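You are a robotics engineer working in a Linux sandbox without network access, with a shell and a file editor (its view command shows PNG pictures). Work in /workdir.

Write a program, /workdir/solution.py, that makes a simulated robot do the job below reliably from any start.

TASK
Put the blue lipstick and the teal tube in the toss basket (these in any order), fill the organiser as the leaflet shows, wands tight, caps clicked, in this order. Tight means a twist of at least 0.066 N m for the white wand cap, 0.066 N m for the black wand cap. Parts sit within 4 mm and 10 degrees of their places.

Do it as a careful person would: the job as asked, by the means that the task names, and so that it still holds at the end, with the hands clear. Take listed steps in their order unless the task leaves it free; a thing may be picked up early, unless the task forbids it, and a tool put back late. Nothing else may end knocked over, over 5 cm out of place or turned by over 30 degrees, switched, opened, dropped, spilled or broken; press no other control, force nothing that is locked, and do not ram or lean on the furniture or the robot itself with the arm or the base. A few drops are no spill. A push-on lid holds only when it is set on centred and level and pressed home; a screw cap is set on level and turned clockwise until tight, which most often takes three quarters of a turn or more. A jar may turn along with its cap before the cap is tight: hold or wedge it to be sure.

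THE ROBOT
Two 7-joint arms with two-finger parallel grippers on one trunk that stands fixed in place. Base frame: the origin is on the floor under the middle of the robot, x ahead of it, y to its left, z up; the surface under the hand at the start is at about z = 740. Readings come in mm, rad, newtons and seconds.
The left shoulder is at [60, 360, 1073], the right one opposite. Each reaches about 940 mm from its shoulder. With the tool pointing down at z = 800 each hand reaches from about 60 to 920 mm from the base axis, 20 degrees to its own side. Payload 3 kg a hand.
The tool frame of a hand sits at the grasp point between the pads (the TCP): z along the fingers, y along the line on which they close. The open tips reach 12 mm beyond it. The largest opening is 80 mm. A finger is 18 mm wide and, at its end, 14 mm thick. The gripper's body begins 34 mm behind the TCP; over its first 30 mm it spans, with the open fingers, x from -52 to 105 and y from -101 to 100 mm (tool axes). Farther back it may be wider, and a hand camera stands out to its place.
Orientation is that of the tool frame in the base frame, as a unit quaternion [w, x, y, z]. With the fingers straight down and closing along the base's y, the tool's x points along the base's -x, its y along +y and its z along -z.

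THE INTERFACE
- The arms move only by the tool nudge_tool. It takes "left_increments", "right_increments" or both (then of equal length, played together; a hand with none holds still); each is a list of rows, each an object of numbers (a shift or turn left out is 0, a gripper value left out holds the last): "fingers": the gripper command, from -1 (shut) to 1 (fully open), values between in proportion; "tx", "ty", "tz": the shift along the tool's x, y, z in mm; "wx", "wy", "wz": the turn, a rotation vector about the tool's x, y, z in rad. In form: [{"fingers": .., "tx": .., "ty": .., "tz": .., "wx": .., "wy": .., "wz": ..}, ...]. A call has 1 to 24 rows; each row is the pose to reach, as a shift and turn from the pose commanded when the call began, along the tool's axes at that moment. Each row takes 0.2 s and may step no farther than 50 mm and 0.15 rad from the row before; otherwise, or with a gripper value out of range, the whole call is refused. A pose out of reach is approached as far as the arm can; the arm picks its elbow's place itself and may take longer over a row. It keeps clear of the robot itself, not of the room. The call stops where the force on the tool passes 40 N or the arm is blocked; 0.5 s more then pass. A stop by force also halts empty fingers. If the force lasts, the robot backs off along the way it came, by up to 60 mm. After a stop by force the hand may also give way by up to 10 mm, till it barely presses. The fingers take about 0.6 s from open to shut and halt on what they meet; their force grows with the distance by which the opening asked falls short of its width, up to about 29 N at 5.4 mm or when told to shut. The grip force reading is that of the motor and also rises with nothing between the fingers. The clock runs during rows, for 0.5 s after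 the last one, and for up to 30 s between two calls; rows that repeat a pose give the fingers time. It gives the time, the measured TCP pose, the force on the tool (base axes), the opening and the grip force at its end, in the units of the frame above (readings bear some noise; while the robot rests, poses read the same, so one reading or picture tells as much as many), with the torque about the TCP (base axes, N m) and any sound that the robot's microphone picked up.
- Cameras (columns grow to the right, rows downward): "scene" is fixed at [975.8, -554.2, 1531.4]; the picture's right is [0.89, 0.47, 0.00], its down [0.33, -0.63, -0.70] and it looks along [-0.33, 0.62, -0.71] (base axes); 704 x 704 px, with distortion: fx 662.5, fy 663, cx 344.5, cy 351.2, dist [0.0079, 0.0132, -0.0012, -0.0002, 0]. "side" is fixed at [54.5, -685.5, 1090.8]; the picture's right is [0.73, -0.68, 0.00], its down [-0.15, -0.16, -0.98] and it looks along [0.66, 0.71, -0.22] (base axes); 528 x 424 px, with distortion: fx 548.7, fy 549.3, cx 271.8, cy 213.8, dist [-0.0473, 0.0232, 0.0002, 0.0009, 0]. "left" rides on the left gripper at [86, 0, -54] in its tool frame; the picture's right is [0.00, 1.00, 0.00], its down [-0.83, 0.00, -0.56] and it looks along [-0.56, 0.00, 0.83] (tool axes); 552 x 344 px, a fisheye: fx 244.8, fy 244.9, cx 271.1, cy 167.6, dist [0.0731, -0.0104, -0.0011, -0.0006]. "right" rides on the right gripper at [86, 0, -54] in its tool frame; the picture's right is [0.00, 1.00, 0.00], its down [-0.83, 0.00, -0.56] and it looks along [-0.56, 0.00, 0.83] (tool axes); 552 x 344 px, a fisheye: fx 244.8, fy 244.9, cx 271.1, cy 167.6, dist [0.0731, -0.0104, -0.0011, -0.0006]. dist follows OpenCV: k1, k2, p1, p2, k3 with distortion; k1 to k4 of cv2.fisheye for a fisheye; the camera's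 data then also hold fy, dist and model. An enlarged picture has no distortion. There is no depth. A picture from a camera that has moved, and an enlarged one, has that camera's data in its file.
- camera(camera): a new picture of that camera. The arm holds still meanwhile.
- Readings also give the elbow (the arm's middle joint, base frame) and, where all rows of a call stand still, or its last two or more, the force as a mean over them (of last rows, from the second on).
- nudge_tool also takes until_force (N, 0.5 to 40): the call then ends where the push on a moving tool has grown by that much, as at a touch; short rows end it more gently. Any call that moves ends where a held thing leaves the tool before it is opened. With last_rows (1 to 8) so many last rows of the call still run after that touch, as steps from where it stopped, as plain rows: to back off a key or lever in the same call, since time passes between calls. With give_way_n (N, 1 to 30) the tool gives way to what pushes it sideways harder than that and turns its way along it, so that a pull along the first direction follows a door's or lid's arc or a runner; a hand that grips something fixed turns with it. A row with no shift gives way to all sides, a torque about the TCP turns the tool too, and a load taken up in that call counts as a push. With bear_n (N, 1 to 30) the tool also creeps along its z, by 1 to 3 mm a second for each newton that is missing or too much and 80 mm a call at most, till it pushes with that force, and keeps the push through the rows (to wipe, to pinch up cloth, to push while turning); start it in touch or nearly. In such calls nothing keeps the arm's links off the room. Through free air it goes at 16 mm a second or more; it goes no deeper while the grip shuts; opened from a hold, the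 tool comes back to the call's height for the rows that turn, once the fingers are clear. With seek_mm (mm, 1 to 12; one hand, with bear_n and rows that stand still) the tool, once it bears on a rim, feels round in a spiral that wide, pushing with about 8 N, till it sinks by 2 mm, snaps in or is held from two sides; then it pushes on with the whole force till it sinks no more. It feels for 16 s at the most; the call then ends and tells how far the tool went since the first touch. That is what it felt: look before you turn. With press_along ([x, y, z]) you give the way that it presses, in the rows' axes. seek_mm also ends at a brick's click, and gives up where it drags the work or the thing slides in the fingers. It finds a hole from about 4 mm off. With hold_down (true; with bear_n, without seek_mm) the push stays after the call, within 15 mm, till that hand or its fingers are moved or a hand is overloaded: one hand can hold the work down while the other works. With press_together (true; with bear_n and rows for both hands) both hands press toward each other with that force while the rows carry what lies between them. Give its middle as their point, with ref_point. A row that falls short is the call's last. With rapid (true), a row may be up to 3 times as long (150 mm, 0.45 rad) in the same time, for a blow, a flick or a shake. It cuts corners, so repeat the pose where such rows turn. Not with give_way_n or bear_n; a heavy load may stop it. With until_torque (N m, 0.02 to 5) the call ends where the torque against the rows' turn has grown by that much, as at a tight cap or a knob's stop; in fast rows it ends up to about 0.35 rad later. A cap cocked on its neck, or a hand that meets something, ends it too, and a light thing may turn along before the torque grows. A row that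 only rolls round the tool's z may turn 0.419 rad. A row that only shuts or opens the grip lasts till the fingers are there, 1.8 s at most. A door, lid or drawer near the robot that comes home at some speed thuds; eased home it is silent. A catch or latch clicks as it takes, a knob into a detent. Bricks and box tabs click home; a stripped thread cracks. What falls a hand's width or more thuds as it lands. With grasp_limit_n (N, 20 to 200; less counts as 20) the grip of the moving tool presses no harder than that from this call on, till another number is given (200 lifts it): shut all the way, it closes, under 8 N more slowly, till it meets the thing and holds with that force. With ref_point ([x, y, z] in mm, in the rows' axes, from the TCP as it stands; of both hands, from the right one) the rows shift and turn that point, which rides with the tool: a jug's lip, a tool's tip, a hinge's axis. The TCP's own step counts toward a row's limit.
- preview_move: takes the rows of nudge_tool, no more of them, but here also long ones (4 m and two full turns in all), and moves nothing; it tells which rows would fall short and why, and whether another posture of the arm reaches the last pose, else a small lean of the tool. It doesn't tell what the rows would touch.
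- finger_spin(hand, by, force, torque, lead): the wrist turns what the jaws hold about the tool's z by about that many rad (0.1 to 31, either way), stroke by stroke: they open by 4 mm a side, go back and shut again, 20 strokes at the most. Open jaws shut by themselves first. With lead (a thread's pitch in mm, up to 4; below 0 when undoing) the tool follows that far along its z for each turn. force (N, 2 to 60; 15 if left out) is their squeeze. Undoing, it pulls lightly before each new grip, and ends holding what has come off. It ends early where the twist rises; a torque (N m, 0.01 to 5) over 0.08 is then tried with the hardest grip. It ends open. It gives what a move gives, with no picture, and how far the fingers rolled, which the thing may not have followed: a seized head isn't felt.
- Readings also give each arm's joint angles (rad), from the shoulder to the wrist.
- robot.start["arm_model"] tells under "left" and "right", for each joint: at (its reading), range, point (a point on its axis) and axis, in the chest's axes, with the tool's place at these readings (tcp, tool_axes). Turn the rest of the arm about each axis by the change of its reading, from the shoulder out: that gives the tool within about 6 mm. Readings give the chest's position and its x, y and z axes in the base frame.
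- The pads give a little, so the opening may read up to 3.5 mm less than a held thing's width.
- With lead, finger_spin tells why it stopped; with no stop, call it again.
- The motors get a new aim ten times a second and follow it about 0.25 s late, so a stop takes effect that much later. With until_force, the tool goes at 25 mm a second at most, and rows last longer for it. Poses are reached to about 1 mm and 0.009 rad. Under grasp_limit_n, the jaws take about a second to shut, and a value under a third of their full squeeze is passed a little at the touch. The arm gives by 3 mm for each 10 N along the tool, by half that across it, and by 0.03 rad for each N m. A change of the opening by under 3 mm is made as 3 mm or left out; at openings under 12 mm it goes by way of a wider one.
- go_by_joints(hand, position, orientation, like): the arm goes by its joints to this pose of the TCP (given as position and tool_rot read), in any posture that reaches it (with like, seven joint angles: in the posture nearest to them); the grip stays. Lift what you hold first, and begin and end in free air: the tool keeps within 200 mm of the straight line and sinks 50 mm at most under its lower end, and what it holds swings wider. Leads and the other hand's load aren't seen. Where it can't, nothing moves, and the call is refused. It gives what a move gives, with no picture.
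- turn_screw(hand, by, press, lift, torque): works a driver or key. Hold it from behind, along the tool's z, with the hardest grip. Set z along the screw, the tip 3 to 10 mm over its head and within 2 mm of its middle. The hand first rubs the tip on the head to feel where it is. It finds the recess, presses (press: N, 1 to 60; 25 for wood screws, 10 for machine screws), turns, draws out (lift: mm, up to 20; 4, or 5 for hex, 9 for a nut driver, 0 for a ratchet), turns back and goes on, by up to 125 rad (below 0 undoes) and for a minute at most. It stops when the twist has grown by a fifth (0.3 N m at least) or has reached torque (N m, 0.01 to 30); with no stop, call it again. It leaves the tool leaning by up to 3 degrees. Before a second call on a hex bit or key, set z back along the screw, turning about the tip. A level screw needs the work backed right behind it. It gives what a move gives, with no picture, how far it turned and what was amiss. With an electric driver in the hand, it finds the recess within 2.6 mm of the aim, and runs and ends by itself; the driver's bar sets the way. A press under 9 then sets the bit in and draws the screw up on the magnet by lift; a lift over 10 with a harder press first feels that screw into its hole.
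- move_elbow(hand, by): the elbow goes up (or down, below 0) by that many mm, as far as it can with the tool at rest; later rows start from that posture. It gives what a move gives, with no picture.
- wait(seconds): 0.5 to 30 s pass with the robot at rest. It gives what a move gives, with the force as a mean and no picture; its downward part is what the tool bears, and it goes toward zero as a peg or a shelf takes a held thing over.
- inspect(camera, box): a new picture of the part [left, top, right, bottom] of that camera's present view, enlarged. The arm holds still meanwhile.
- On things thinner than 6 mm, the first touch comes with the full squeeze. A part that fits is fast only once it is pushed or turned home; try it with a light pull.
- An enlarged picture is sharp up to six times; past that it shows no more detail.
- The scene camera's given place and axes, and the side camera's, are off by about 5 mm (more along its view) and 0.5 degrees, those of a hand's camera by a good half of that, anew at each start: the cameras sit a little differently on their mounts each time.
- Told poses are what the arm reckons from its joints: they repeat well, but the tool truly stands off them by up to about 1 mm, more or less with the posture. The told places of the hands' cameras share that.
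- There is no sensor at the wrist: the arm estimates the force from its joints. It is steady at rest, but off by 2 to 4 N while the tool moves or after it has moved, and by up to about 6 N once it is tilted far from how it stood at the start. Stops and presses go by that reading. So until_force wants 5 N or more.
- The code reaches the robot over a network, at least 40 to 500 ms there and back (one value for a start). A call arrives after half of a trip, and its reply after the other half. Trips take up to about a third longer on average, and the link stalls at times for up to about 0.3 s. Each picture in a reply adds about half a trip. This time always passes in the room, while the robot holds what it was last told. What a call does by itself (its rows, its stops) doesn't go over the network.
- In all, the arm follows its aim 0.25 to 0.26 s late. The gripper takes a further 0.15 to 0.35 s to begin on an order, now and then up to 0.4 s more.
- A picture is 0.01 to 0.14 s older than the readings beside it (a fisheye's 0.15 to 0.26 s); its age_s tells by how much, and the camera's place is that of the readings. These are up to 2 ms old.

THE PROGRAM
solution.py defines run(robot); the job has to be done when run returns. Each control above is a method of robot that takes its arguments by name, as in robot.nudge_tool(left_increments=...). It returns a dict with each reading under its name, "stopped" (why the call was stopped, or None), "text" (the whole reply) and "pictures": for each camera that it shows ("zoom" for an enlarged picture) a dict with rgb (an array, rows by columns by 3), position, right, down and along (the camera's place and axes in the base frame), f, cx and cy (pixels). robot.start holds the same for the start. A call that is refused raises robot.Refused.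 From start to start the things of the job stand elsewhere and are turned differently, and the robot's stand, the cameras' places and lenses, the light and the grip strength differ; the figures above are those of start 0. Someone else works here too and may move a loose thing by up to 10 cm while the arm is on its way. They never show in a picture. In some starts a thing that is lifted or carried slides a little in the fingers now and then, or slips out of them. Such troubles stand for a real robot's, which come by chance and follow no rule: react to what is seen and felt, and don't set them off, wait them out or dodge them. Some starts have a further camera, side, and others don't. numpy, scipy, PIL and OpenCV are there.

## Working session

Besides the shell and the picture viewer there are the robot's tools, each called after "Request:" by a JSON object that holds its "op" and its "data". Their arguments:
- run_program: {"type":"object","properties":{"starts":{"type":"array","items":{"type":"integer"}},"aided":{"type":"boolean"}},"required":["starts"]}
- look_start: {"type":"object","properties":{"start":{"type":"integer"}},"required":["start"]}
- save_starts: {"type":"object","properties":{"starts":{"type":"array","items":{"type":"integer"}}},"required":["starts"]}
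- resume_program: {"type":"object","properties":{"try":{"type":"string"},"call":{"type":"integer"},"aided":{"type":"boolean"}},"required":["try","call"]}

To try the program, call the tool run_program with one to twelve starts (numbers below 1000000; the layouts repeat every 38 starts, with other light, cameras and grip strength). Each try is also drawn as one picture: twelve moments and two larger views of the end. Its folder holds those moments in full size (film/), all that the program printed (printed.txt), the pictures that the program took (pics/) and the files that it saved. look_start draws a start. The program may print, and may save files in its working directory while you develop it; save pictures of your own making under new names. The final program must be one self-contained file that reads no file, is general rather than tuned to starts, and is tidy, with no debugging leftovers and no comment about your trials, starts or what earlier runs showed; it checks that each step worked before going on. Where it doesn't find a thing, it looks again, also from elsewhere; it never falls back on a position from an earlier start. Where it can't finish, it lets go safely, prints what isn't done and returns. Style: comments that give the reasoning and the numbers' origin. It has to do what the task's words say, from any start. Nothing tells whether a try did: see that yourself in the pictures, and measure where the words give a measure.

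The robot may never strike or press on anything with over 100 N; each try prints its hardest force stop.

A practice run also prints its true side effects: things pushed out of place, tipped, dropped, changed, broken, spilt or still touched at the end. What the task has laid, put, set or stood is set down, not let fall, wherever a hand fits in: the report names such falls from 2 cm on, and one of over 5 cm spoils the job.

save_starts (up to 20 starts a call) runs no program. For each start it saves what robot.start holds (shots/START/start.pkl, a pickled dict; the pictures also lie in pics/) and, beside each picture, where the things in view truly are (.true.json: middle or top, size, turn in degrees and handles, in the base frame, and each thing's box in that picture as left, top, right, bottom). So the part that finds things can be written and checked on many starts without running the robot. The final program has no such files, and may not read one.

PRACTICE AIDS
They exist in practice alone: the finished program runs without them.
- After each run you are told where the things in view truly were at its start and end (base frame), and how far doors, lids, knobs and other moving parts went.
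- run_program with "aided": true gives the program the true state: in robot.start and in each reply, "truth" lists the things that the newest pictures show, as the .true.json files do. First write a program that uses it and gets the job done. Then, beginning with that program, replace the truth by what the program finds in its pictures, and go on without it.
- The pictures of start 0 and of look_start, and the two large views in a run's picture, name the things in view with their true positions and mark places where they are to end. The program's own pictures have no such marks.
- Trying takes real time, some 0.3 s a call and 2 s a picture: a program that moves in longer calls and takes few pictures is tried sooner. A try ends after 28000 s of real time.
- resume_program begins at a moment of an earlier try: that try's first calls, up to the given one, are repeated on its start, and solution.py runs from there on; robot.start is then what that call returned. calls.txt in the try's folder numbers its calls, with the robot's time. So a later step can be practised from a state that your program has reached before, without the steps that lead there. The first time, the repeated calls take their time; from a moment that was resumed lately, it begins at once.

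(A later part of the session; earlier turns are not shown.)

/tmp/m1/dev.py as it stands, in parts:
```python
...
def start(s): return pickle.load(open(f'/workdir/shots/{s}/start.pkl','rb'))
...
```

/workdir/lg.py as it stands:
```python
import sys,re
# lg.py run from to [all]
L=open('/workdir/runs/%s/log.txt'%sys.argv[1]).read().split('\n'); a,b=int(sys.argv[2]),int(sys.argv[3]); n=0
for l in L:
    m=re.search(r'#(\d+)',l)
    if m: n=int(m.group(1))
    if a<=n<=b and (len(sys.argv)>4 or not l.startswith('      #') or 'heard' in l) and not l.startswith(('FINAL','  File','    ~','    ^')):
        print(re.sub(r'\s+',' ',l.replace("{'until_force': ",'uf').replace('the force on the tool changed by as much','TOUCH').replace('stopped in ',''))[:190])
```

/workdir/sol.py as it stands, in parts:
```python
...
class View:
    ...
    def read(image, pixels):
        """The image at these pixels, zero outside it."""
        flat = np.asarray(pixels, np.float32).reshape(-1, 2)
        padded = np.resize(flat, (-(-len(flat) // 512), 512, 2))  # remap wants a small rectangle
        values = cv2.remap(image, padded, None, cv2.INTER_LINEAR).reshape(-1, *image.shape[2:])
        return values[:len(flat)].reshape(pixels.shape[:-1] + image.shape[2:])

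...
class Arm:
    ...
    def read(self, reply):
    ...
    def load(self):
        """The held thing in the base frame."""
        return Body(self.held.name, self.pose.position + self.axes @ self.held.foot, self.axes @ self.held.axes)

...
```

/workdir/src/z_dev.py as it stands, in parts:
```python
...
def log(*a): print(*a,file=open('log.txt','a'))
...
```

```bash
cd /workdir; cat o1.txt | cut -c1-400; for s in 20 21 24 25 26 27 30 31; do echo "-- $s"; grep -h "DROP\|FELL\|SKIP\|found" runs/024_start$s/log.txt | cut -c1-230; done
```

```text
22 15/15 795 calls 122s  [] extra ['orange lip cream', 'brown lip cream', 'gold cap', 'blue lipstick', 'teal tube'] [] []
-- 20
  found [843.  10. 740.] missing [] []
  DROP #87 blue lipstick row 5 of 24 from foot [515.4 -88.2 803.2] to hand [515.4, -88.1, 829.4]
  SKIP blue lipstick the blue lipstick slipped out of the fingers
  FELL blue lipstick {'name': 'blue lipstick', 'centre': [516.0, -87.0, 772.0], 'size': [20.0, 20.0, 60.0], 'yaw': -162.0, 'tilt': 0, 'foot_top_z': [742.0, 802.0]} organiser-local [-245.1  209.    32. ]
  DROP #221 orange lip cream row 1 of 2 from foot [734.6 105.3 776.2] to hand [733.2, 104.2, 862.9]
  SKIP orange lip cream the orange lip cream slipped out of the fingers
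  FELL orange lip cream {'name': 'orange lip cream', 'centre': [734.0, 106.0, 799.0], 'size': [19.0, 19.0, 98.0], 'yaw': -100.0, 'tilt': 0, 'foot_top_z': [750.0, 848.0]} organiser-local [-18.4  27.   59. ]
  DROP #330 brown lip cream row 4 of 7 from foot [748.7 193.8 864.3] to hand [748.5, 182.8, 868.4]
  SKIP brown lip cream the brown lip cream slipped out of the fingers
  FELL brown lip cream {'name': 'brown lip cream', 'centre': [749.0, 183.0, 799.0], 'size': [19.0, 19.0, 98.0], 'yaw': -100.0, 'tilt': 0, 'foot_top_z': [750.0, 848.0]} organiser-local [60.1 24.9 59. ]
  DROP #416 white wand cap row 4 of 18 from foot [729.7  65.7 809.6] to hand [729.3, 66.3, 865.9]
  SKIP white wand cap the white wand cap slipped out of the fingers
  FELL white wand cap {'name': 'white wand cap', 'centre': [729.0, 66.0, 808.0], 'size': [19.0, 19.0, 86.0], 'yaw': -10.0, 'tilt': 0, 'foot_top_z': [765.0, 851.0]} organiser-local [-58.6  24.7  68. ]
  DROP #496 black wand cap row 2 of 7 from foot [656.5 154.8 864.2] to hand [741.6, 145.1, 905.1]
  SKIP black wand cap the black wand cap slipped out of the fingers
    t=spy.T[TN.get(name,name)]; c=np.array(t['centre']); log('  FELL',name,t,'organiser-local',room.things['organiser'].local(c))
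-- 21
  found [821.3 123.9 740. ] missing [] []
  DROP #237 brown lip cream row 0 of 2 from foot [673.   51.1 768.4] to hand [673.6, 50.1, 856.5]
  SKIP brown lip cream the brown lip cream slipped out of the fingers
  FELL brown lip cream {'name': 'brown lip cream', 'centre': [671.0, 50.0, 799.0], 'size': [19.0, 19.0, 98.0], 'yaw': -90.0, 'tilt': 0, 'foot_top_z': [750.0, 848.0]} organiser-local [60.7 23.9 59. ]
  DROP #353 black wand cap row 0 of 18 from foot [673.5  90.7 809.3] to hand [672.1, 91.2, 878.7]
  SKIP black wand cap the black wand cap slipped out of the fingers
    t=spy.T[TN.get(name,name)]; c=np.array(t['centre']); log('  FELL',name,t,'organiser-local',room.things['organiser'].local(c))
-- 24
  found [913.  -2. 740.] missing [] []
  DROP #171 orange lip cream row 0 of 2 from foot [685.1 -54.5 770.4] to hand [685.7, -53.3, 858.9]
  SKIP orange lip cream the orange lip cream slipped out of the fingers
  FELL orange lip cream {'name': 'orange lip cream', 'centre': [684.0, -54.0, 799.0], 'size': [19.0, 19.0, 98.0], 'yaw': 7.0, 'tilt': 0, 'foot_top_z': [750.0, 848.0]} organiser-local [-18.5  25.4  59. ]
  DROP #323 white wand cap row 1 of 2 from foot [725.2 -50.1 814.7] to hand [724.0, -50.8, 893.4]
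  SKIP white wand cap the white wand cap slipped out of the fingers
  FELL white wand cap {'name': 'white wand cap', 'centre': [724.0, -50.0, 808.0], 'size': [19.0, 19.0, 86.0], 'yaw': -84.0, 'tilt': 0, 'foot_top_z': [765.0, 851.0]} organiser-local [-59.   25.5  68. ]
  DROP #436 gold lipstick row 1 of 2 from foot [719.4  -5.4 778.8] to hand [719.6, -5.5, 830.3]
  SKIP gold lipstick the gold lipstick slipped out of the fingers
  FELL gold lipstick {'name': 'gold satin lipstick', 'centre': [720.0, -4.0, 784.0], 'size': [20.0, 20.0, 68.0], 'yaw': 130.0, 'tilt': 0, 'foot_top_z': [750.0, 818.0]} organiser-local [-60.8 -21.2  44. ]
  DROP #615 gold cap row 3 of 6 from foot [720.5  -3.  827.2] to hand [720.3, -3.0, 857.9]
  SKIP gold cap the gold cap slipped out of the fingers
  FELL gold cap {'name': 'gold lipstick cap', 'centre': [720.0, -4.0, 805.0], 'size': [20.0, 20.0, 44.0], 'yaw': 101.0, 'tilt': 0, 'foot_top_z': [783.0, 827.0]} organiser-local [-60.8 -21.4  65. ]
  SKIP black cap the black cap slipped out of the fingers
  DROP #732 red cap row 5 of 6 from foot [639.1 -15.8 826.7] to hand [639.8, -14.8, 858.8]
  SKIP red cap the red cap slipped out of the fingers
  FELL red cap {'name': 'red lipstick cap', 'centre': [640.0, -14.0, 805.0], 'size': [20.0, 20.0, 44.0], 'yaw': 4.0, 'tilt': 0, 'foot_top_z': [783.0, 827.0]} organiser-local [ 19.8 -19.6  65. ]
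-- 25
  found [865.1 118.  740. ] missing [] []
  DROP #112 teal tube row 21 of 24 from foot [ 659.3 -243.   803.2] to hand [660.0, -243.1, 792.8]
  SKIP teal tube the teal tube slipped out of the fingers
  FELL teal tube {'name': 'teal tube', 'centre': [659.0, -243.0, 783.0], 'size': [27.0, 19.0, 82.0], 'yaw': -46.0, 'tilt': 0, 'foot_top_z': [742.0, 824.0]} organiser-local [   6.  -259.9   43. ]
  DROP #217 orange lip cream row 1 of 3 from foot [645.2  43.7 864.9] to hand [641.8, 45.6, 869.7]
  SKIP orange lip cream the orange lip cream slipped out of the fingers
  FELL orange lip cream {'name': 'orange lip cream', 'centre': [641.0, 45.0, 799.0], 'size': [19.0, 19.0, 98.0], 'yaw': -2.0, 'tilt': 0, 'foot_top_z': [750.0, 848.0]} organiser-local [-22.1  26.3  59. ]
  DROP #383 white wand cap row 0 of 2 from foot [602.1  46.8 815. ] to hand [603.0, 46.6, 891.2]
  SKIP white wand cap the white wand cap slipped out of the fingers
  FELL white wand cap {'name': 'white wand cap', 'centre': [601.0, 46.0, 808.0], 'size': [19.0, 19.0, 86.0], 'yaw': -94.0, 'tilt': 0, 'foot_top_z': [765.0, 851.0]} organiser-local [-60.8  27.2  68. ]
  DROP #470 black wand cap row 8 of 18 from foot [682.1  43.2 810. ] to hand [682.3, 42.4, 854.9]
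  SKIP black wand cap the black wand cap slipped out of the fingers
    t=spy.T[TN.get(name,name)]; c=np.array(t['centre']); log('  FELL',name,t,'organiser-local',room.things['organiser'].local(c))
-- 26
  found [821.2  70.  740. ] missing [] []
  DROP #87 blue lipstick row 20 of 24 from foot [ 500.3 -232.   803.4] to hand [500.1, -233.2, 788.1]
  SKIP blue lipstick the blue lipstick slipped out of the fingers
  FELL blue lipstick {'name': 'blue lipstick', 'centre': [500.0, -233.0, 772.0], 'size': [20.0, 20.0, 60.0], 'yaw': 76.0, 'tilt': 0, 'foot_top_z': [742.0, 802.0]} organiser-local [191.1 138.7  32. ]
  DROP #292 brown lip cream row 1 of 2 from foot [489.4 -62.7 773.6] to hand [490.7, -63.4, 860.7]
  SKIP brown lip cream the brown lip cream slipped out of the fingers
  FELL brown lip cream {'name': 'brown lip cream', 'centre': [492.0, -61.0, 799.0], 'size': [19.0, 19.0, 98.0], 'yaw': -38.0, 'tilt': 0, 'foot_top_z': [750.0, 848.0]} organiser-local [57.4 26.8 59. ]
  SKIP gold lipstick the left arm fell short of a pose
  DROP #573 red lipstick row 3 of 5 from foot [474.5  -1.3 772.3] to hand [480.8, -0.0, 821.9]
  SKIP red lipstick the red lipstick slipped out of the fingers
  FELL red lipstick {'name': 'red satin lipstick', 'centre': [479.0, -1.0, 784.0], 'size': [20.0, 20.0, 68.0], 'yaw': 168.0, 'tilt': 0, 'foot_top_z': [750.0, 818.0]} organiser-local [ 19.7 -19.   44. ]
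  DROP #688 gold cap row 0 of 4 from foot [526.1  63.1 819.6] to hand [526.4, 63.6, 853.5]
  SKIP gold cap the gold cap slipped out of the fingers
  FELL gold cap {'name': 'gold lipstick cap', 'centre': [527.0, 62.0, 772.0], 'size': [20.0, 20.0, 44.0], 'yaw': -76.0, 'tilt': 0, 'foot_top_z': [750.0, 794.0]} organiser-local [-59.6 -18.2  32. ]
  SKIP black cap the left arm fell short of a pose
  SKIP red cap the left arm fell short of a pose
-- 27
  found [810.  28. 740.] missing [] []
  DROP #209 purple lip cream row 0 of 2 from foot [625.   30.8 771.4] to hand [625.7, 30.5, 822.5]
  SKIP purple lip cream the purple lip cream slipped out of the fingers
  FELL purple lip cream {'name': 'purple lip cream', 'centre': [625.0, 31.0, 783.0], 'size': [19.0, 19.0, 66.0], 'yaw': 94.0, 'tilt': 0, 'foot_top_z': [750.0, 816.0]} organiser-local [19.7 25.9 43. ]
  SKIP brown lip cream the brown lip cream slipped out of the fingers
  DROP #334 black wand cap row 1 of 2 from foot [623.9  30.2 852.3] to hand [625.8, 30.5, 918.2]
  SKIP black wand cap the black wand cap slipped out of the fingers
  FELL black wand cap {'name': 'black wand cap', 'centre': [625.0, 31.0, 808.0], 'size': [19.0, 19.0, 86.0], 'yaw': 5.0, 'tilt': 0, 'foot_top_z': [765.0, 851.0]} organiser-local [19.7 25.9 68. ]
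  DROP #420 gold lipstick row 1 of 2 from foot [574.2 108.1 768.3] to hand [573.7, 106.9, 819.4]
  SKIP gold lipstick the gold lipstick slipped out of the fingers
  FELL gold lipstick {'name': 'gold satin lipstick', 'centre': [574.0, 108.0, 784.0], 'size': [20.0, 20.0, 68.0], 'yaw': 39.0, 'tilt': 0, 'foot_top_z': [750.0, 818.0]} organiser-local [-60.5 -19.9  44. ]
  DROP #560 green lipstick row 2 of 7 from foot [582.3 -33.2 866. ] to hand [584.3, -12.8, 848.7]
  SKIP green lipstick the green lipstick slipped out of the fingers
  FELL green lipstick {'name': 'green satin lipstick', 'centre': [583.0, -33.0, 808.0], 'size': [20.0, 20.0, 76.0], 'yaw': 22.0, 'tilt': 0, 'foot_top_z': [770.0, 846.0]} organiser-local [ 79.8 -21.4  68. ]
  DROP #661 gold cap row 3 of 4 from foot [573.8 107.8 819. ] to hand [574.5, 107.9, 854.0]
  SKIP gold cap the gold cap slipped out of the fingers
  FELL gold cap {'name': 'gold lipstick cap', 'centre': [574.0, 108.0, 805.0], 'size': [20.0, 20.0, 44.0], 'yaw': -29.0, 'tilt': 0, 'foot_top_z': [783.0, 827.0]} organiser-local [-61.5 -21.5  65. ]
  DROP #771 black cap row 1 of 2 from foot [576.3  67.7 805.7] to hand [576.4, 67.0, 842.3]
  SKIP black cap the black cap slipped out of the fingers
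  FELL black cap {'name': 'black lipstick cap', 'centre': [577.0, 68.0, 805.0], 'size': [20.0, 20.0, 44.0], 'yaw': -78.0, 'tilt': 0, 'foot_top_z': [783.0, 827.0]} organiser-local [-21.4 -21.   65. ]
  DROP #876 red cap row 1 of 3 from foot [578.9  27.6 814. ] to hand [580.9, 28.2, 850.5]
  SKIP red cap the red cap slipped out of the fingers
  FELL red cap {'name': 'red lipstick cap', 'centre': [580.0, 28.0, 805.0], 'size': [20.0, 20.0, 44.0], 'yaw': 113.0, 'tilt': 0, 'foot_top_z': [783.0, 827.0]} organiser-local [ 18.7 -20.5  65. ]
-- 30
  found [801.7 100.  740. ] missing [] []
  DROP #271 white wand cap row 1 of 2 from foot [684.5  93.7 824.5] to hand [685.2, 94.5, 902.5]
  SKIP white wand cap the white wand cap slipped out of the fingers
  FELL white wand cap {'name': 'white wand cap', 'centre': [686.0, 93.0, 808.0], 'size': [19.0, 19.0, 86.0], 'yaw': 0.0, 'tilt': 0, 'foot_top_z': [765.0, 851.0]} organiser-local [-60.5  26.1  68. ]
  DROP #358 black wand cap row 13 of 18 from foot [604.9  92.5 809.5] to hand [604.8, 93.4, 840.8]
  SKIP black wand cap the black wand cap slipped out of the fingers
    t=spy.T[TN.get(name,name)]; c=np.array(t['centre']); log('  FELL',name,t,'organiser-local',room.things['organiser'].local(c))
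-- 31
  found [821.3 123.9 740. ] missing [] []
  DROP #174 orange lip cream row 1 of 2 from foot [567.  216.  773.7] to hand [567.1, 215.6, 860.5]
  SKIP orange lip cream the orange lip cream slipped out of the fingers
  FELL orange lip cream {'name': 'orange lip cream', 'centre': [568.0, 216.0, 799.0], 'size': [19.0, 19.0, 98.0], 'yaw': -73.0, 'tilt': 0, 'foot_top_z': [750.0, 848.0]} organiser-local [-19.3  26.9  59. ]
  DROP #328 white wand cap row 1 of 2 from foot [554.2 254.3 814.5] to hand [554.4, 253.9, 892.1]
  SKIP white wand cap the white wand cap slipped out of the fingers
  FELL white wand cap {'name': 'white wand cap', 'centre': [555.0, 254.0, 808.0], 'size': [19.0, 19.0, 86.0], 'yaw': -71.0, 'tilt': 0, 'foot_top_z': [765.0, 851.0]} organiser-local [-59.2  26.3  68. ]
  DROP #409 black wand cap row 0 of 2 from foot [579.9 178.  824.8] to hand [580.0, 178.5, 901.9]
  SKIP black wand cap the black wand cap slipped out of the fingers
    t=spy.T[TN.get(name,name)]; c=np.array(t['centre']); log('  FELL',name,t,'organiser-local',room.things['organiser'].local(c))
```

```bash
cd /workdir && grep -B9 "TROUBLE.*fell short" runs/024_start26/log.txt | cut -c1-190; for s in 24 27; do grep -B6 "left the tool" runs/024_start$s/log.txt | grep -B6 "stopped in row" | cut -c1-200; done
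```

```text
      #423 l 8 rows {'until_force': 8}  [425.6, 371.3, 793.0] y-72 F [-0.8, -1.7, -1.3] M 0.35 gap 29.8 J 1.6 -2.0 0.1 -1.9 e1297 
      #424 l 3 rows {'grasp_limit_n': 200} f=-1.00 [425.4, 372.3, 793.0] y-72 F [-0.5, -1.9, -1.1] M 0.37 gap 14.2 J 1.6 -2.0 0.1 -1.9 e1297 
  gripped True 14.2
      #426 l 3 rows   [425.7, 372.5, 812.4] y-72 F [1.9, 0.0, -2.6] M -0.24 gap 14.2 J 1.5 -1.9 0.1 -1.8 e1311 
  put to organiser [526.4  60.6 750. ]
      #427 l 13 rows   [461.9, 109.8, 919.1] y-38 F [-0.6, 2.0, -1.1] M -0.07 gap 14.2 J 2.4 -1.7 0.7 -0.8 e1375 
    #429 examine_load gold lipstick q 0.76 shift [-0.5  0.2  0. ] err [-1.6  0.8  0. ] dyaw -0 ttilt 0 like 0.25
    #429 examine organiser q 0.70 shift [ 0.2  2.1 -0. ] err [-0.1  1.  -0. ] dyaw -0 ttilt 0 
      #430 l 9 rows   [527.5, 63.6, 856.1] y-38 F [-2.2, -1.0, -1.2] M 0.3 gap 14.2 J 2.9 -2.1 0.9 -1.3 e1285 ['left hand out of reach, approached as far as the arm can: row 8 (row 8']
  TROUBLE #431 the left arm fell short of a pose
--
      #736 l 17 rows   [528.5, 62.3, 890.3] y-60 F [1.2, 1.6, -3.4] M 0.24 gap 79.6 J 0.9 -0.3 0.2 -0.6 e1351 
      #739 l 14 rows   [526.8, 62.5, 890.3] y-120 F [0.4, 1.3, -3.2] M -0.01 gap 79.6 J 0.7 -0.2 0.1 -1.6 e1352 
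      #742 l 22 rows   [527.7, 61.6, 890.0] y0 F [-0.2, 0.8, -3.0] M 0.2 gap 79.6 J 1.1 -0.5 0.3 0.4 e1349 
      #745 l 24 rows   [527.5, 62.1, 889.9] y-159 F [0.3, -0.7, -3.5] M 0.18 gap 79.6 J 0.6 -0.1 0.0 -2.2 e1353 
      #746 l 6 rows   [526.4, 61.7, 890.4] y-180 F [0.1, 0.2, -1.4] M -0.03 gap 79.6 J 0.6 0.0 0.0 -2.6 e1353 
      #749 l 22 rows   [507.7, 97.7, 842.2] y-60 F [0.0, 1.4, -3.3] M -0.04 gap 79.6 J 0.5 0.1 1.7 -2.1 e1347 
      #753 l 13 rows   [547.1, 96.6, 842.1] y-120 F [0.5, 3.8, -3.2] M 0.14 gap 79.6 J 0.4 -0.0 0.7 -2.3 e1322 
      #756 l 21 rows   [486.4, 62.1, 842.4] y-0 F [1.6, -0.4, -0.4] M 0.26 gap 79.6 J 1.3 -0.5 2.6 -1.7 e1297 
      #759 l 17 rows   [418.2, 253.0, 934.2] y-0 F [-0.2, -1.0, -2.0] M 0.07 gap 79.6 J 0.6 -0.2 2.9 -2.5 e1387 ['left hand out of reach, approached as far as the arm can: row 8 (row 8']
  TROUBLE #760 the left arm fell short of a pose
      #761 l 12 rows   [394.3, 320.2, 958.3] y-0 F [-0.7, -0.4, -0.9] M 0.12 gap 79.6 J 1.0 -0.8 2.9 -2.7 e1394 ['left hand out of reach, approached as far as the arm can: row 4 (row 4']
  TROUBLE #763 the left arm fell short of a pose
  SKIP black cap the left arm fell short of a pose
      #765 l 3 rows  f=1.00 [394.3, 320.6, 958.3] y-0 F [-0.7, -0.3, -0.8] M 0.09 gap 79.6 J 1.0 -0.8 2.9 -2.7 e1394 
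      #766 l 1 rows   [394.4, 320.8, 959.5] y-0 F [0.4, -0.8, -1.1] M 0.0 gap 79.6 J 1.0 -0.8 2.9 -2.7 e1394 
      #767 l 10 rows   [393.2, 323.5, 959.6] y-0 F [-0.3, -0.4, -1.7] M -0.02 gap 79.6 J 1.0 -0.8 2.9 -2.7 e1394 ['left hand out of reach, approached as far as the arm can: row 3 (row 3']
  TROUBLE #768 the left arm fell short of a pose
  SKIP red cap the left arm fell short of a pose
      #770 l 3 rows  f=1.00 [393.2, 323.5, 959.6] y-0 F [-0.2, -0.4, -1.7] M -0.02 gap 79.6 J 1.0 -0.8 2.9 -2.7 e1394 
      #771 l 1 rows   [393.5, 323.6, 960.3] y-0 F [0.5, -0.2, -1.8] M -0.07 gap 79.6 J 1.0 -0.8 2.8 -2.7 e1395 
      #773 l 3 rows  f=1.00 [393.5, 323.7, 960.2] y-0 F [0.4, -0.4, -1.8] M -0.09 gap 79.6 J 1.0 -0.8 2.8 -2.7 e1395 
      #774 l 1 rows   [393.3, 323.7, 961.7] y-0 F [-0.3, 0.5, -2.1] M -0.02 gap 79.6 J 1.0 -0.7 2.8 -2.7 e1395 
      #775 l 10 rows   [393.0, 323.8, 960.6] y-0 F [-0.6, 0.4, -1.4] M -0.11 gap 79.6 J 1.0 -0.7 2.8 -2.7 e1395 ['left hand out of reach, approached as far as the arm can: row 3 (row 3']
  TROUBLE #776 the left arm fell short of a pose
      #704 l 1 rows   [638.0, 374.9, 807.0] y-18 F [-0.6, -0.9, 0.8] M -0.01 gap 30.2 J 0.6 -0.6 0.6 -0.8 e1284 
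      #705 l 6 rows {'until_force': 8}  [638.5, 374.9, 779.5] y-18 F [0.2, -1.1, -0.2] M 0.02 gap 30.2 J 0.6 -0.6 0.7 -0.8 e1269 
      #706 l 3 rows {'grasp_limit_n': 200} f=-1.00 [638.3, 374.8, 779.4] y-18 F [-0.3, -0.8, -0.4] M -0.01 gap 19.0 J 0.6 -0.6 0.7 -0.8 e1270 
  gripped True 19.0
      #708 l 3 rows   [638.2, 375.2, 799.4] y-18 F [0.6, -1.3, -2.1] M -0.02 gap 19.0 J 0.6 -0.6 0.7 -0.8 e1280 
  put to black lipstick [679.7  -9.9 782. ]
      #709 l 15 rows   [678.2, -11.0, 905.7] y26 F [-0.3, -0.4, -0.5] M -0.13 gap 0.0 J 1.1 -0.7 0.6 0.7 e1231 ['heard: thud', 'stopped in row 13 (left hand): the held thing left the tool; the comma']
      #279 r 1 rows   [511.0, -82.4, 861.2] y81 F [0.1, 0.3, -1.1] M 0.04 gap 28.7 J 0.4 0.2 -0.1 -0.8 e1351 
      #280 r 7 rows {'until_force': 8}  [511.2, -82.7, 830.0] y81 F [0.3, -0.2, 1.3] M 0.13 gap 28.7 J 0.4 0.1 -0.1 -0.8 e1338 
      #281 r 3 rows {'grasp_limit_n': 200} f=-1.00 [511.2, -82.8, 829.9] y81 F [0.3, -0.3, 1.4] M 0.12 gap 18.5 J 0.4 0.1 -0.1 -0.8 e1338 
  gripped True 18.5
      #283 r 3 rows   [511.1, -82.4, 850.2] y81 F [-0.7, 1.5, -2.4] M 0.0 gap 18.5 J 0.4 0.2 -0.1 -0.8 e1347 
  put to organiser [627.7  -9.2 750. ]
      #284 r 10 rows   [521.3, -76.7, 931.5] y82 F [-1.4, 0.1, -1.1] M -0.07 gap 0.0 J 0.4 0.2 -0.0 -0.8 e1368 ['stopped in row 4 (right hand): the held thing left the tool; the comma']
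```

```bash
cd /workdir && python lg.py 024_start26 395 445 a | cut -c1-150; python - <<'E'
import pickle,numpy as np
np.set_printoptions(precision=2,suppress=True)
s=pickle.load(open('/workdir/shots/0/start.pkl','rb')); m=s['arm_model']['left']
for k,v in m.items(): print(k,np.array(v).round(2).tolist())
E
```

```text
 #395 r 10 rows [514.2, -31.4, 945.1] y53 F [-1.6, 0.9, -0.2] M -0.04 gap 18.4 J -0.2 0.8 -0.3 -0.1 e1360 
 #397 examine_load black wand cap q 0.77 shift [-1. 2. -0.5] like 0.16
 #397 examine purple lip cream q 0.58 shift [0.1 0.8 0. ] err [-1.4 -1. -0. ] dyaw 0 ttilt 0 like 0.02
 #398 r 2 rows [516.3, -30.6, 905.6] y53 F [-0.7, -0.5, -0.9] M -0.07 gap 18.4 J -0.1 0.7 -0.4 -0.0 e1345 
 #400 examine_load black wand cap q 0.80 shift [ 0.2 0.1 -0.8] like 0.19
 #400 examine purple lip cream q 0.53 shift [-0. -0.7 -0. ] err [-1.4 -1.6 -0. ] dyaw 0 ttilt 0 like 0.02
 #401 r 2 rows [515.9, -31.8, 906.6] y52 F [-0.7, 0.7, -0.2] M 0.05 gap 18.4 J -0.1 0.7 -0.4 -0.0 e1345 
 #402 r 3 rows uf6} [516.4, -33.1, 903.1] y52 F [-1.3, 0.9, -0.4] M 0.05 gap 18.4 J -0.1 0.7 -0.4 -0.0 e1343 
 #403 r 2 rows uf6} [515.8, -32.3, 900.9] y52 F [-0.3, 1.8, 0.1] M 0.01 gap 18.4 J -0.1 0.7 -0.4 -0.0 e1343 
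 #404 r 2 rows uf6} [516.0, -32.2, 897.9] y52 F [-1.0, 2.5, -0.2] M -0.01 gap 18.4 J -0.1 0.7 -0.4 -0.0 e1342 
 #405 r 2 rows uf6} [516.1, -32.3, 895.2] y52 F [-1.1, 1.6, -1.3] M 0.0 gap 18.4 J -0.1 0.7 -0.4 -0.0 e1340 
 #406 r 2 rows uf6} [515.9, -31.9, 893.0] y52 F [-0.4, 1.5, 0.5] M -0.01 gap 18.4 J -0.1 0.8 -0.4 -0.0 e1338 
 #407 r 2 rows uf6} [516.7, -32.0, 890.9] y52 F [-1.1, 0.5, -0.5] M -0.04 gap 18.4 J -0.1 0.7 -0.4 0.0 e1337 
 #408 r 18 rows uf6} [516.9, -32.2, 845.8] y52 F [-2.1, 0.2, 0.7] M 0.09 gap 18.4 J -0.0 0.7 -0.5 0.1 e1317 ['row 18 (right hand): the force on the to
 lower (0, 0) above -1.1 tip off [ 0.8 -0.2] yaw 52 tilt -1 
 #409 r 3 rows f=-0.39 [516.9, -32.2, 845.8] y52 F [-2.0, 0.2, 0.2] M 0.08 gap 24.4 J -0.0 0.7 -0.5 0.1 e1317 
 #410 r 4 rows [516.4, -32.2, 878.9] y52 F [-0.4, 2.5, -0.6] M 0.12 gap 24.4 J -0.1 0.7 -0.4 0.0 e1333 
 #412 examine black wand cap q 0.69 shift [-0.4 -0.2 -0. ] like 0.34
 #413 r 17 rows [328.7, -499.5, 1031.7] y0 F [-1.4, -0.1, -1.0] M 0.08 gap 24.4 J -0.7 0.2 0.2 -0.6 e1354 
 unwind #414 left [-0.003, -0.834, -0.473, 2.84, -0.389, 1.11, -0.152] []
 #415 l 10 rows [424.5, 370.7, 890.9] y-30 F [0.5, 2.1, -4.1] M 0.3 gap 79.6 J 0.5 -0.5 -0.2 -0.4 e1397 
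 #417 examine gold lipstick q 0.88 shift [ 0. -0. -0.] err [-0.8 1.1 0. ] dyaw 0 ttilt 0 like 0.65
 grip gold lipstick left [425.2 372.1 793. ] yaw -72 tilt 35 cost 1.0
 #418 l 3 rows f=-0.26 [424.5, 370.7, 890.9] y-30 F [0.4, 2.2, -4.1] M 0.29 gap 29.8 J 0.5 -0.5 -0.2 -0.4 e1397 
 #419 l 13 rows [425.1, 371.8, 832.9] y-72 F [-0.3, 1.6, -3.6] M 0.05 gap 29.8 J 1.4 -1.8 0.1 -1.8 e1323 
 #421 examine gold lipstick q 0.87 shift [ 0. 1.1 -0. ] err [-0.8 2.1 -0. ] dyaw -0 ttilt 0 like 0.75
 #422 l 1 rows [425.9, 373.2, 831.0] y-72 F [-0.4, 0.4, -4.0] M 0.01 gap 29.8 J 1.4 -1.8 0.1 -1.8 e1323 
 #423 l 8 rows uf8} [425.6, 371.3, 793.0] y-72 F [-0.8, -1.7, -1.3] M 0.35 gap 29.8 J 1.6 -2.0 0.1 -1.9 e1297 
 #424 l 3 rows {'grasp_limit_n': 200} f=-1.00 [425.4, 372.3, 793.0] y-72 F [-0.5, -1.9, -1.1] M 0.37 gap 14.2 J 1.6 -2.0 0.1 -1.9 e1297 
 gripped True 14.2
 #426 l 3 rows [425.7, 372.5, 812.4] y-72 F [1.9, 0.0, -2.6] M -0.24 gap 14.2 J 1.5 -1.9 0.1 -1.8 e1311 
 put to organiser [526.4 60.6 750. ]
 #427 l 13 rows [461.9, 109.8, 919.1] y-38 F [-0.6, 2.0, -1.1] M -0.07 gap 14.2 J 2.4 -1.7 0.7 -0.8 e1375 
 #429 examine_load gold lipstick q 0.76 shift [-0.5 0.2 0. ] err [-1.6 0.8 0. ] dyaw -0 ttilt 0 like 0.25
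 #429 examine organiser q 0.70 shift [ 0.2 2.1 -0. ] err [-0.1 1. -0. ] dyaw -0 ttilt 0 
 #430 l 9 rows [527.5, 63.6, 856.1] y-38 F [-2.2, -1.0, -1.2] M 0.3 gap 14.2 J 2.9 -2.1 0.9 -1.3 e1285 ['left hand out of reach, approached as far as 
 TROUBLE #431 the left arm fell short of a pose
 SKIP gold lipstick the left arm fell short of a pose
 #433 l 9 rows [527.4, 63.8, 939.5] y-38 F [1.2, 1.6, -2.5] M -0.18 gap 14.2 J 2.9 -2.1 1.6 -1.7 e1351 
 put to None [370. 120. 740.]
 #434 l 14 rows [371.3, 119.5, 821.8] y-98 F [-0.4, 3.0, -0.8] M 0.01 gap 14.2 J 1.7 -1.1 1.7 -2.6 e1357 
 #435 l 13 rows uf6} [370.9, 119.7, 792.9] y-98 F [3.4, 2.4, -2.6] M -0.27 gap 14.2 J 1.6 -1.0 1.8 -2.6 e1333 ['row 12 (left hand): the force on the t
 lower (0, 0) above -0.1 tip off [ 0.9 -0.1] yaw -98 tilt 36 err [-0.3 2. -0.1] dyaw -0 ttilt 0
 #436 l 3 rows f=-0.49 [370.9, 119.7, 792.9] y-98 F [3.4, 2.4, -2.7] M -0.27 gap 20.2 J 1.6 -1.0 1.8 -2.6 e1333 
 #437 l 5 rows [371.0, 119.6, 836.1] y-98 F [-0.6, 2.0, -4.2] M 0.23 gap 20.2 J 1.8 -1.2 1.6 -2.5 e1371 
 #440 examine gold lipstick q 0.86 shift [-0.6 -0.2 -0. ] err [-0.6 1.7 -0. ] dyaw 0 ttilt 0 like 0.80
 #441 l 19 rows [327.9, 499.4, 1030.1] y0 F [1.0, -0.7, -2.3] M 0.14 gap 20.2 J -1.6 1.0 0.9 -1.3 e1191 
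 unwind #442 left [-0.007, -0.834, -0.473, 2.841, -0.384, 1.107, -0.161] []
 #443 l 12 rows [536.6, 364.3, 889.2] y-30 F [1.2, -1.4, -1.7] M 0.15 gap 20.2 J 0.5 -0.5 0.1 -0.6 e1378 
 #445 examine black lipstick q 0.83 shift [ 0.2 -0.5 0. ] err [-0.5 -0.2 0. ] dyaw -0 ttilt 0 like 0.58
 grip black lipstick left [537.5 363.8 793. ] yaw -45 tilt 30 cost 1.0
at [0.18, -0.11, 0.13, 2.36, 0.02, 0.88, 0.3]
range [[-2.86, 2.86], [-1.73, 1.73], [-2.86, 2.86], [0.1, 3.04], [-2.86, 2.86], [-0.58, 3.12], [-3.65, 2.08]]
point [[60.0, 360.0, 0.0], [60.0, 360.0, 0.0], [27.3, 365.8, 314.2], [105.4, 340.9, 322.8], [438.6, 237.5, 142.4], [438.6, 237.5, 142.4], [522.7, 211.8, 35.3]]
axis [[0.0, 0.0, -1.0], [0.18, 0.98, 0.0], [0.1, -0.02, -0.99], [0.3, 0.95, 0.01], [-0.74, 0.23, 0.64], [0.29, 0.96, -0.0], [0.0, 0.0, 1.0]]Traceback (most recent call last):
  File "<stdin>", line 4, in <module>
numpy._core._exceptions._UFuncOutputCastingError: Cannot cast ufunc 'multiply' output from dtype('float64') to dtype('bool') with casting rule 'same_kind'
```

```bash
cd /workdir && python - <<'E'
import re,glob,numpy as np
for f in sorted(glob.glob('runs/02[0-4]*/log.txt')):
    J=[];L=open(f).read()
    for m in re.finditer(r'#(\d+) ([lr]) \d+ rows.*?J (\S+) (\S+) (\S+) (\S+) e(\d+)',L): J.append([float(x) for x in m.groups()[2:6]])
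    if J: print(f[5:-8],np.abs(J).max(0),'unwinds',L.count('unwind'),'reach',L.count('out of reach'))
E
grep -h -A1 -B1 "unwind" runs/023*/log.txt | cut -c1-170 | head -30
```

```text
020_start1 [2.6 2.2 1.4 3.1] unwinds 1 reach 0
020_start10 [0.6 0.5 0.3 1.8] unwinds 0 reach 0
020_start11 [0.6 0.4 0.3 1.8] unwinds 0 reach 0
020_start12 [2.6 2.3 1.2 2.5] unwinds 2 reach 0
020_start13 [0.6 0.5 0.4 1.8] unwinds 0 reach 0
020_start14 [2.  2.5 1.6 2.5] unwinds 1 reach 0
020_start15 [2.  2.5 1.1 3.4] unwinds 2 reach 0
020_start17 [2.1 1.3 1.3 2.7] unwinds 0 reach 0
020_start18 [0.7 0.5 0.4 1.7] unwinds 0 reach 0
020_start19 [2.6 2.2 1.2 2.5] unwinds 0 reach 0
020_start2 [2.6 2.4 1.1 2.9] unwinds 1 reach 0
020_start3 [0.8 0.4 0.2 1.8] unwinds 0 reach 0
022_start16 [1.8 1.9 1.6 2.5] unwinds 2 reach 0
022_start23 [2.6 2.5 1.6 2.4] unwinds 6 reach 0
022_start28 [2.9 2.4 1.3 2.6] unwinds 1 reach 0
022_start29 [2.7 2.2 1.3 2.6] unwinds 2 reach 0
022_start34 [0.7 0.8 1.7 2.7] unwinds 1 reach 0
022_start5 [1.8 1.9 0.8 2.4] unwinds 1 reach 0
022_start7 [2.3 2.5 1.  2.7] unwinds 0 reach 0
023_start0 [2.1 2.5 1.7 3.3] unwinds 0 reach 0
023_start16 [2.6 2.2 2.1 2.6] unwinds 0 reach 0
023_start22 [2.  2.1 1.3 2.9] unwinds 2 reach 0
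023_start23 [1.  1.  0.8 2.1] unwinds 0 reach 0
023_start28 [1.2 0.8 1.  2.6] unwinds 0 reach 0
023_start36 [1.9 1.9 1.9 2.5] unwinds 1 reach 0
023_start5 [2.2 2.5 1.7 2.5] unwinds 1 reach 0
023_start8 [2.6 2.3 1.2 2.9] unwinds 1 reach 0
024_start20 [2.  2.5 0.6 2.6] unwinds 1 reach 0
024_start21 [0.6 0.8 0.5 2.4] unwinds 0 reach 0
024_start24 [2.6 2.5 1.4 2.6] unwinds 3 reach 0
024_start25 [0.8 0.9 0.8 2.5] unwinds 0 reach 0
024_start26 [2.9 2.5 2.9 2.8] unwinds 2 reach 5
024_start27 [2.6 2.5 1.7 2.5] unwinds 8 reach 0
024_start30 [2.  2.5 0.6 3. ] unwinds 1 reach 0
024_start31 [2.2 2.5 1.  2.7] unwinds 1 reach 0
      #771 l 17 rows   [331.2, 500.6, 1031.5] y-0 F [-0.5, 0.2, 0.6] M 0.12 gap 80.1 J -0.9 0.5 0.4 -0.8 e1341 
  unwind #772 left [-0.501, -0.757, 0.024, 2.855, 0.019, 1.044, -0.492] []
      #773 l 17 rows   [750.1, 330.6, 999.7] y-90 F [-1.0, -0.8, 1.0] M 0.22 gap 80.1 J -0.1 0.2 -0.1 -1.5 e1309 
--
      #807 r 16 rows   [330.0, -499.6, 1032.2] y0 F [0.3, 1.6, 0.4] M 0.11 gap 80.1 J -0.7 0.2 0.2 -0.6 e1354 
  unwind #808 right [-0.501, -0.759, 0.026, 2.857, 0.014, 1.04, -0.49] []
      #809 r 20 rows   [809.2, -62.6, 893.5] y30 F [1.4, 0.5, 5.6] M -0.01 gap 80.1 J 0.1 0.3 -0.2 -0.1 e1223 
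--
      #278 r 15 rows   [330.1, -499.8, 1030.1] y0 F [1.1, -1.0, -0.3] M 0.1 gap 79.9 J -1.1 0.6 0.5 -0.9 e1325 
  unwind #279 right [-0.262, -0.777, -0.218, 2.857, -0.178, 1.051, -0.328] []
      #280 r 18 rows   [697.8, -93.6, 998.6] y-90 F [1.3, 0.1, 1.8] M 0.05 gap 79.9 J 0.1 0.3 -0.2 2.1 e1307 
--
      #616 l 19 rows   [329.9, 501.4, 1027.5] y-0 F [1.2, 0.9, 0.6] M 0.08 gap 20.1 J -1.2 0.7 0.6 -1.0 e1310 
  unwind #617 left [-0.501, -0.756, 0.023, 2.855, 0.019, 1.042, -0.494] []
      #618 l 18 rows   [765.1, 188.7, 889.7] y-30 F [0.5, 2.0, 0.5] M -0.08 gap 20.1 J -0.0 0.3 -0.1 -0.2 e1276 
--
      #698 r 18 rows   [328.1, -500.5, 1029.4] y-0 F [0.1, 0.4, -1.3] M -0.14 gap 25.1 J -0.2 -0.3 -0.2 -0.3 e1350 
  unwind #699 left [-0.258, -0.771, -0.223, 2.852, -0.182, 1.058, -0.328] []
      #700 l 19 rows   [410.7, -1.5, 810.5] y-93 F [-2.7, 0.2, -2.7] M 0.22 gap 29.1 J 0.6 0.2 -0.2 -0.7 e1338 
```

```bash
cd /workdir && ls && wc -l src/* && cat build.py ed.py
```

```text
__pycache__
build.py
dev.py
ds.py
ed.py
kp.py
leaflets.pkl
lg.py
lib0.py
mock.py
mont.py
mounts.pkl
o1.txt
o2.txt
off.py
p1.py
p2.py
pics
runs
sh.py
shots
sol.py
solution.py
src
start0
summ.py
t1.py
t10.py
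t11.py
t12.py
t13.py
t14.py
t15.py
t16.py
t17.py
t18.py
t2.py
t20.py
t21.py
t22.py
t23.py
t24.py
t25.py
t26.py
t27.py
t28.py
t29.py
t3.py
t30.py
t31.py
t32.py
t33.py
t34.py
t35.py
t4.py
t5.py
t6.py
t7.py
t8.py
t9.py
t_cal.py
t_cal2.py
t_col.py
top.py
v
   266 src/a_things.py
   229 src/b_see.py
   272 src/c_find.py
   196 src/d_arm.py
   353 src/e_plan.py
   474 src/f_job.py
    34 src/z_collect.py
   105 src/z_dev.py
    49 src/z_drop.txt
    25 src/z_exp.py
    24 src/z_reach.py
  2027 total
import glob,sys
src=''.join(open(f).read() for f in sorted(glob.glob('/workdir/src/[a-y]_*.py')))
open('/workdir/sol.py','w').write(src)
if len(sys.argv)>1:
    open('/workdir/solution.py','w').write(src+''.join(open('/workdir/src/'+f).read() for f in sys.argv[1:] if f!='final'))
A,B,C,D,E,F=['/workdir/src/'+n for n in ('a_things.py','b_see.py','c_find.py','d_arm.py','e_plan.py','f_job.py')]; ZD='/workdir/src/z_dev.py'
def sub(path,a,b):
    s=open(path).read(); assert s.count(a)==1,(path,s.count(a),a); open(path,'w').write(s.replace(a,b))
def between(path,a,b,new):
    s=open(path).read(); i=s.index(a); j=s.index(b,i) if b else len(s); open(path,'w').write(s[:i]+new+s[j:])
```

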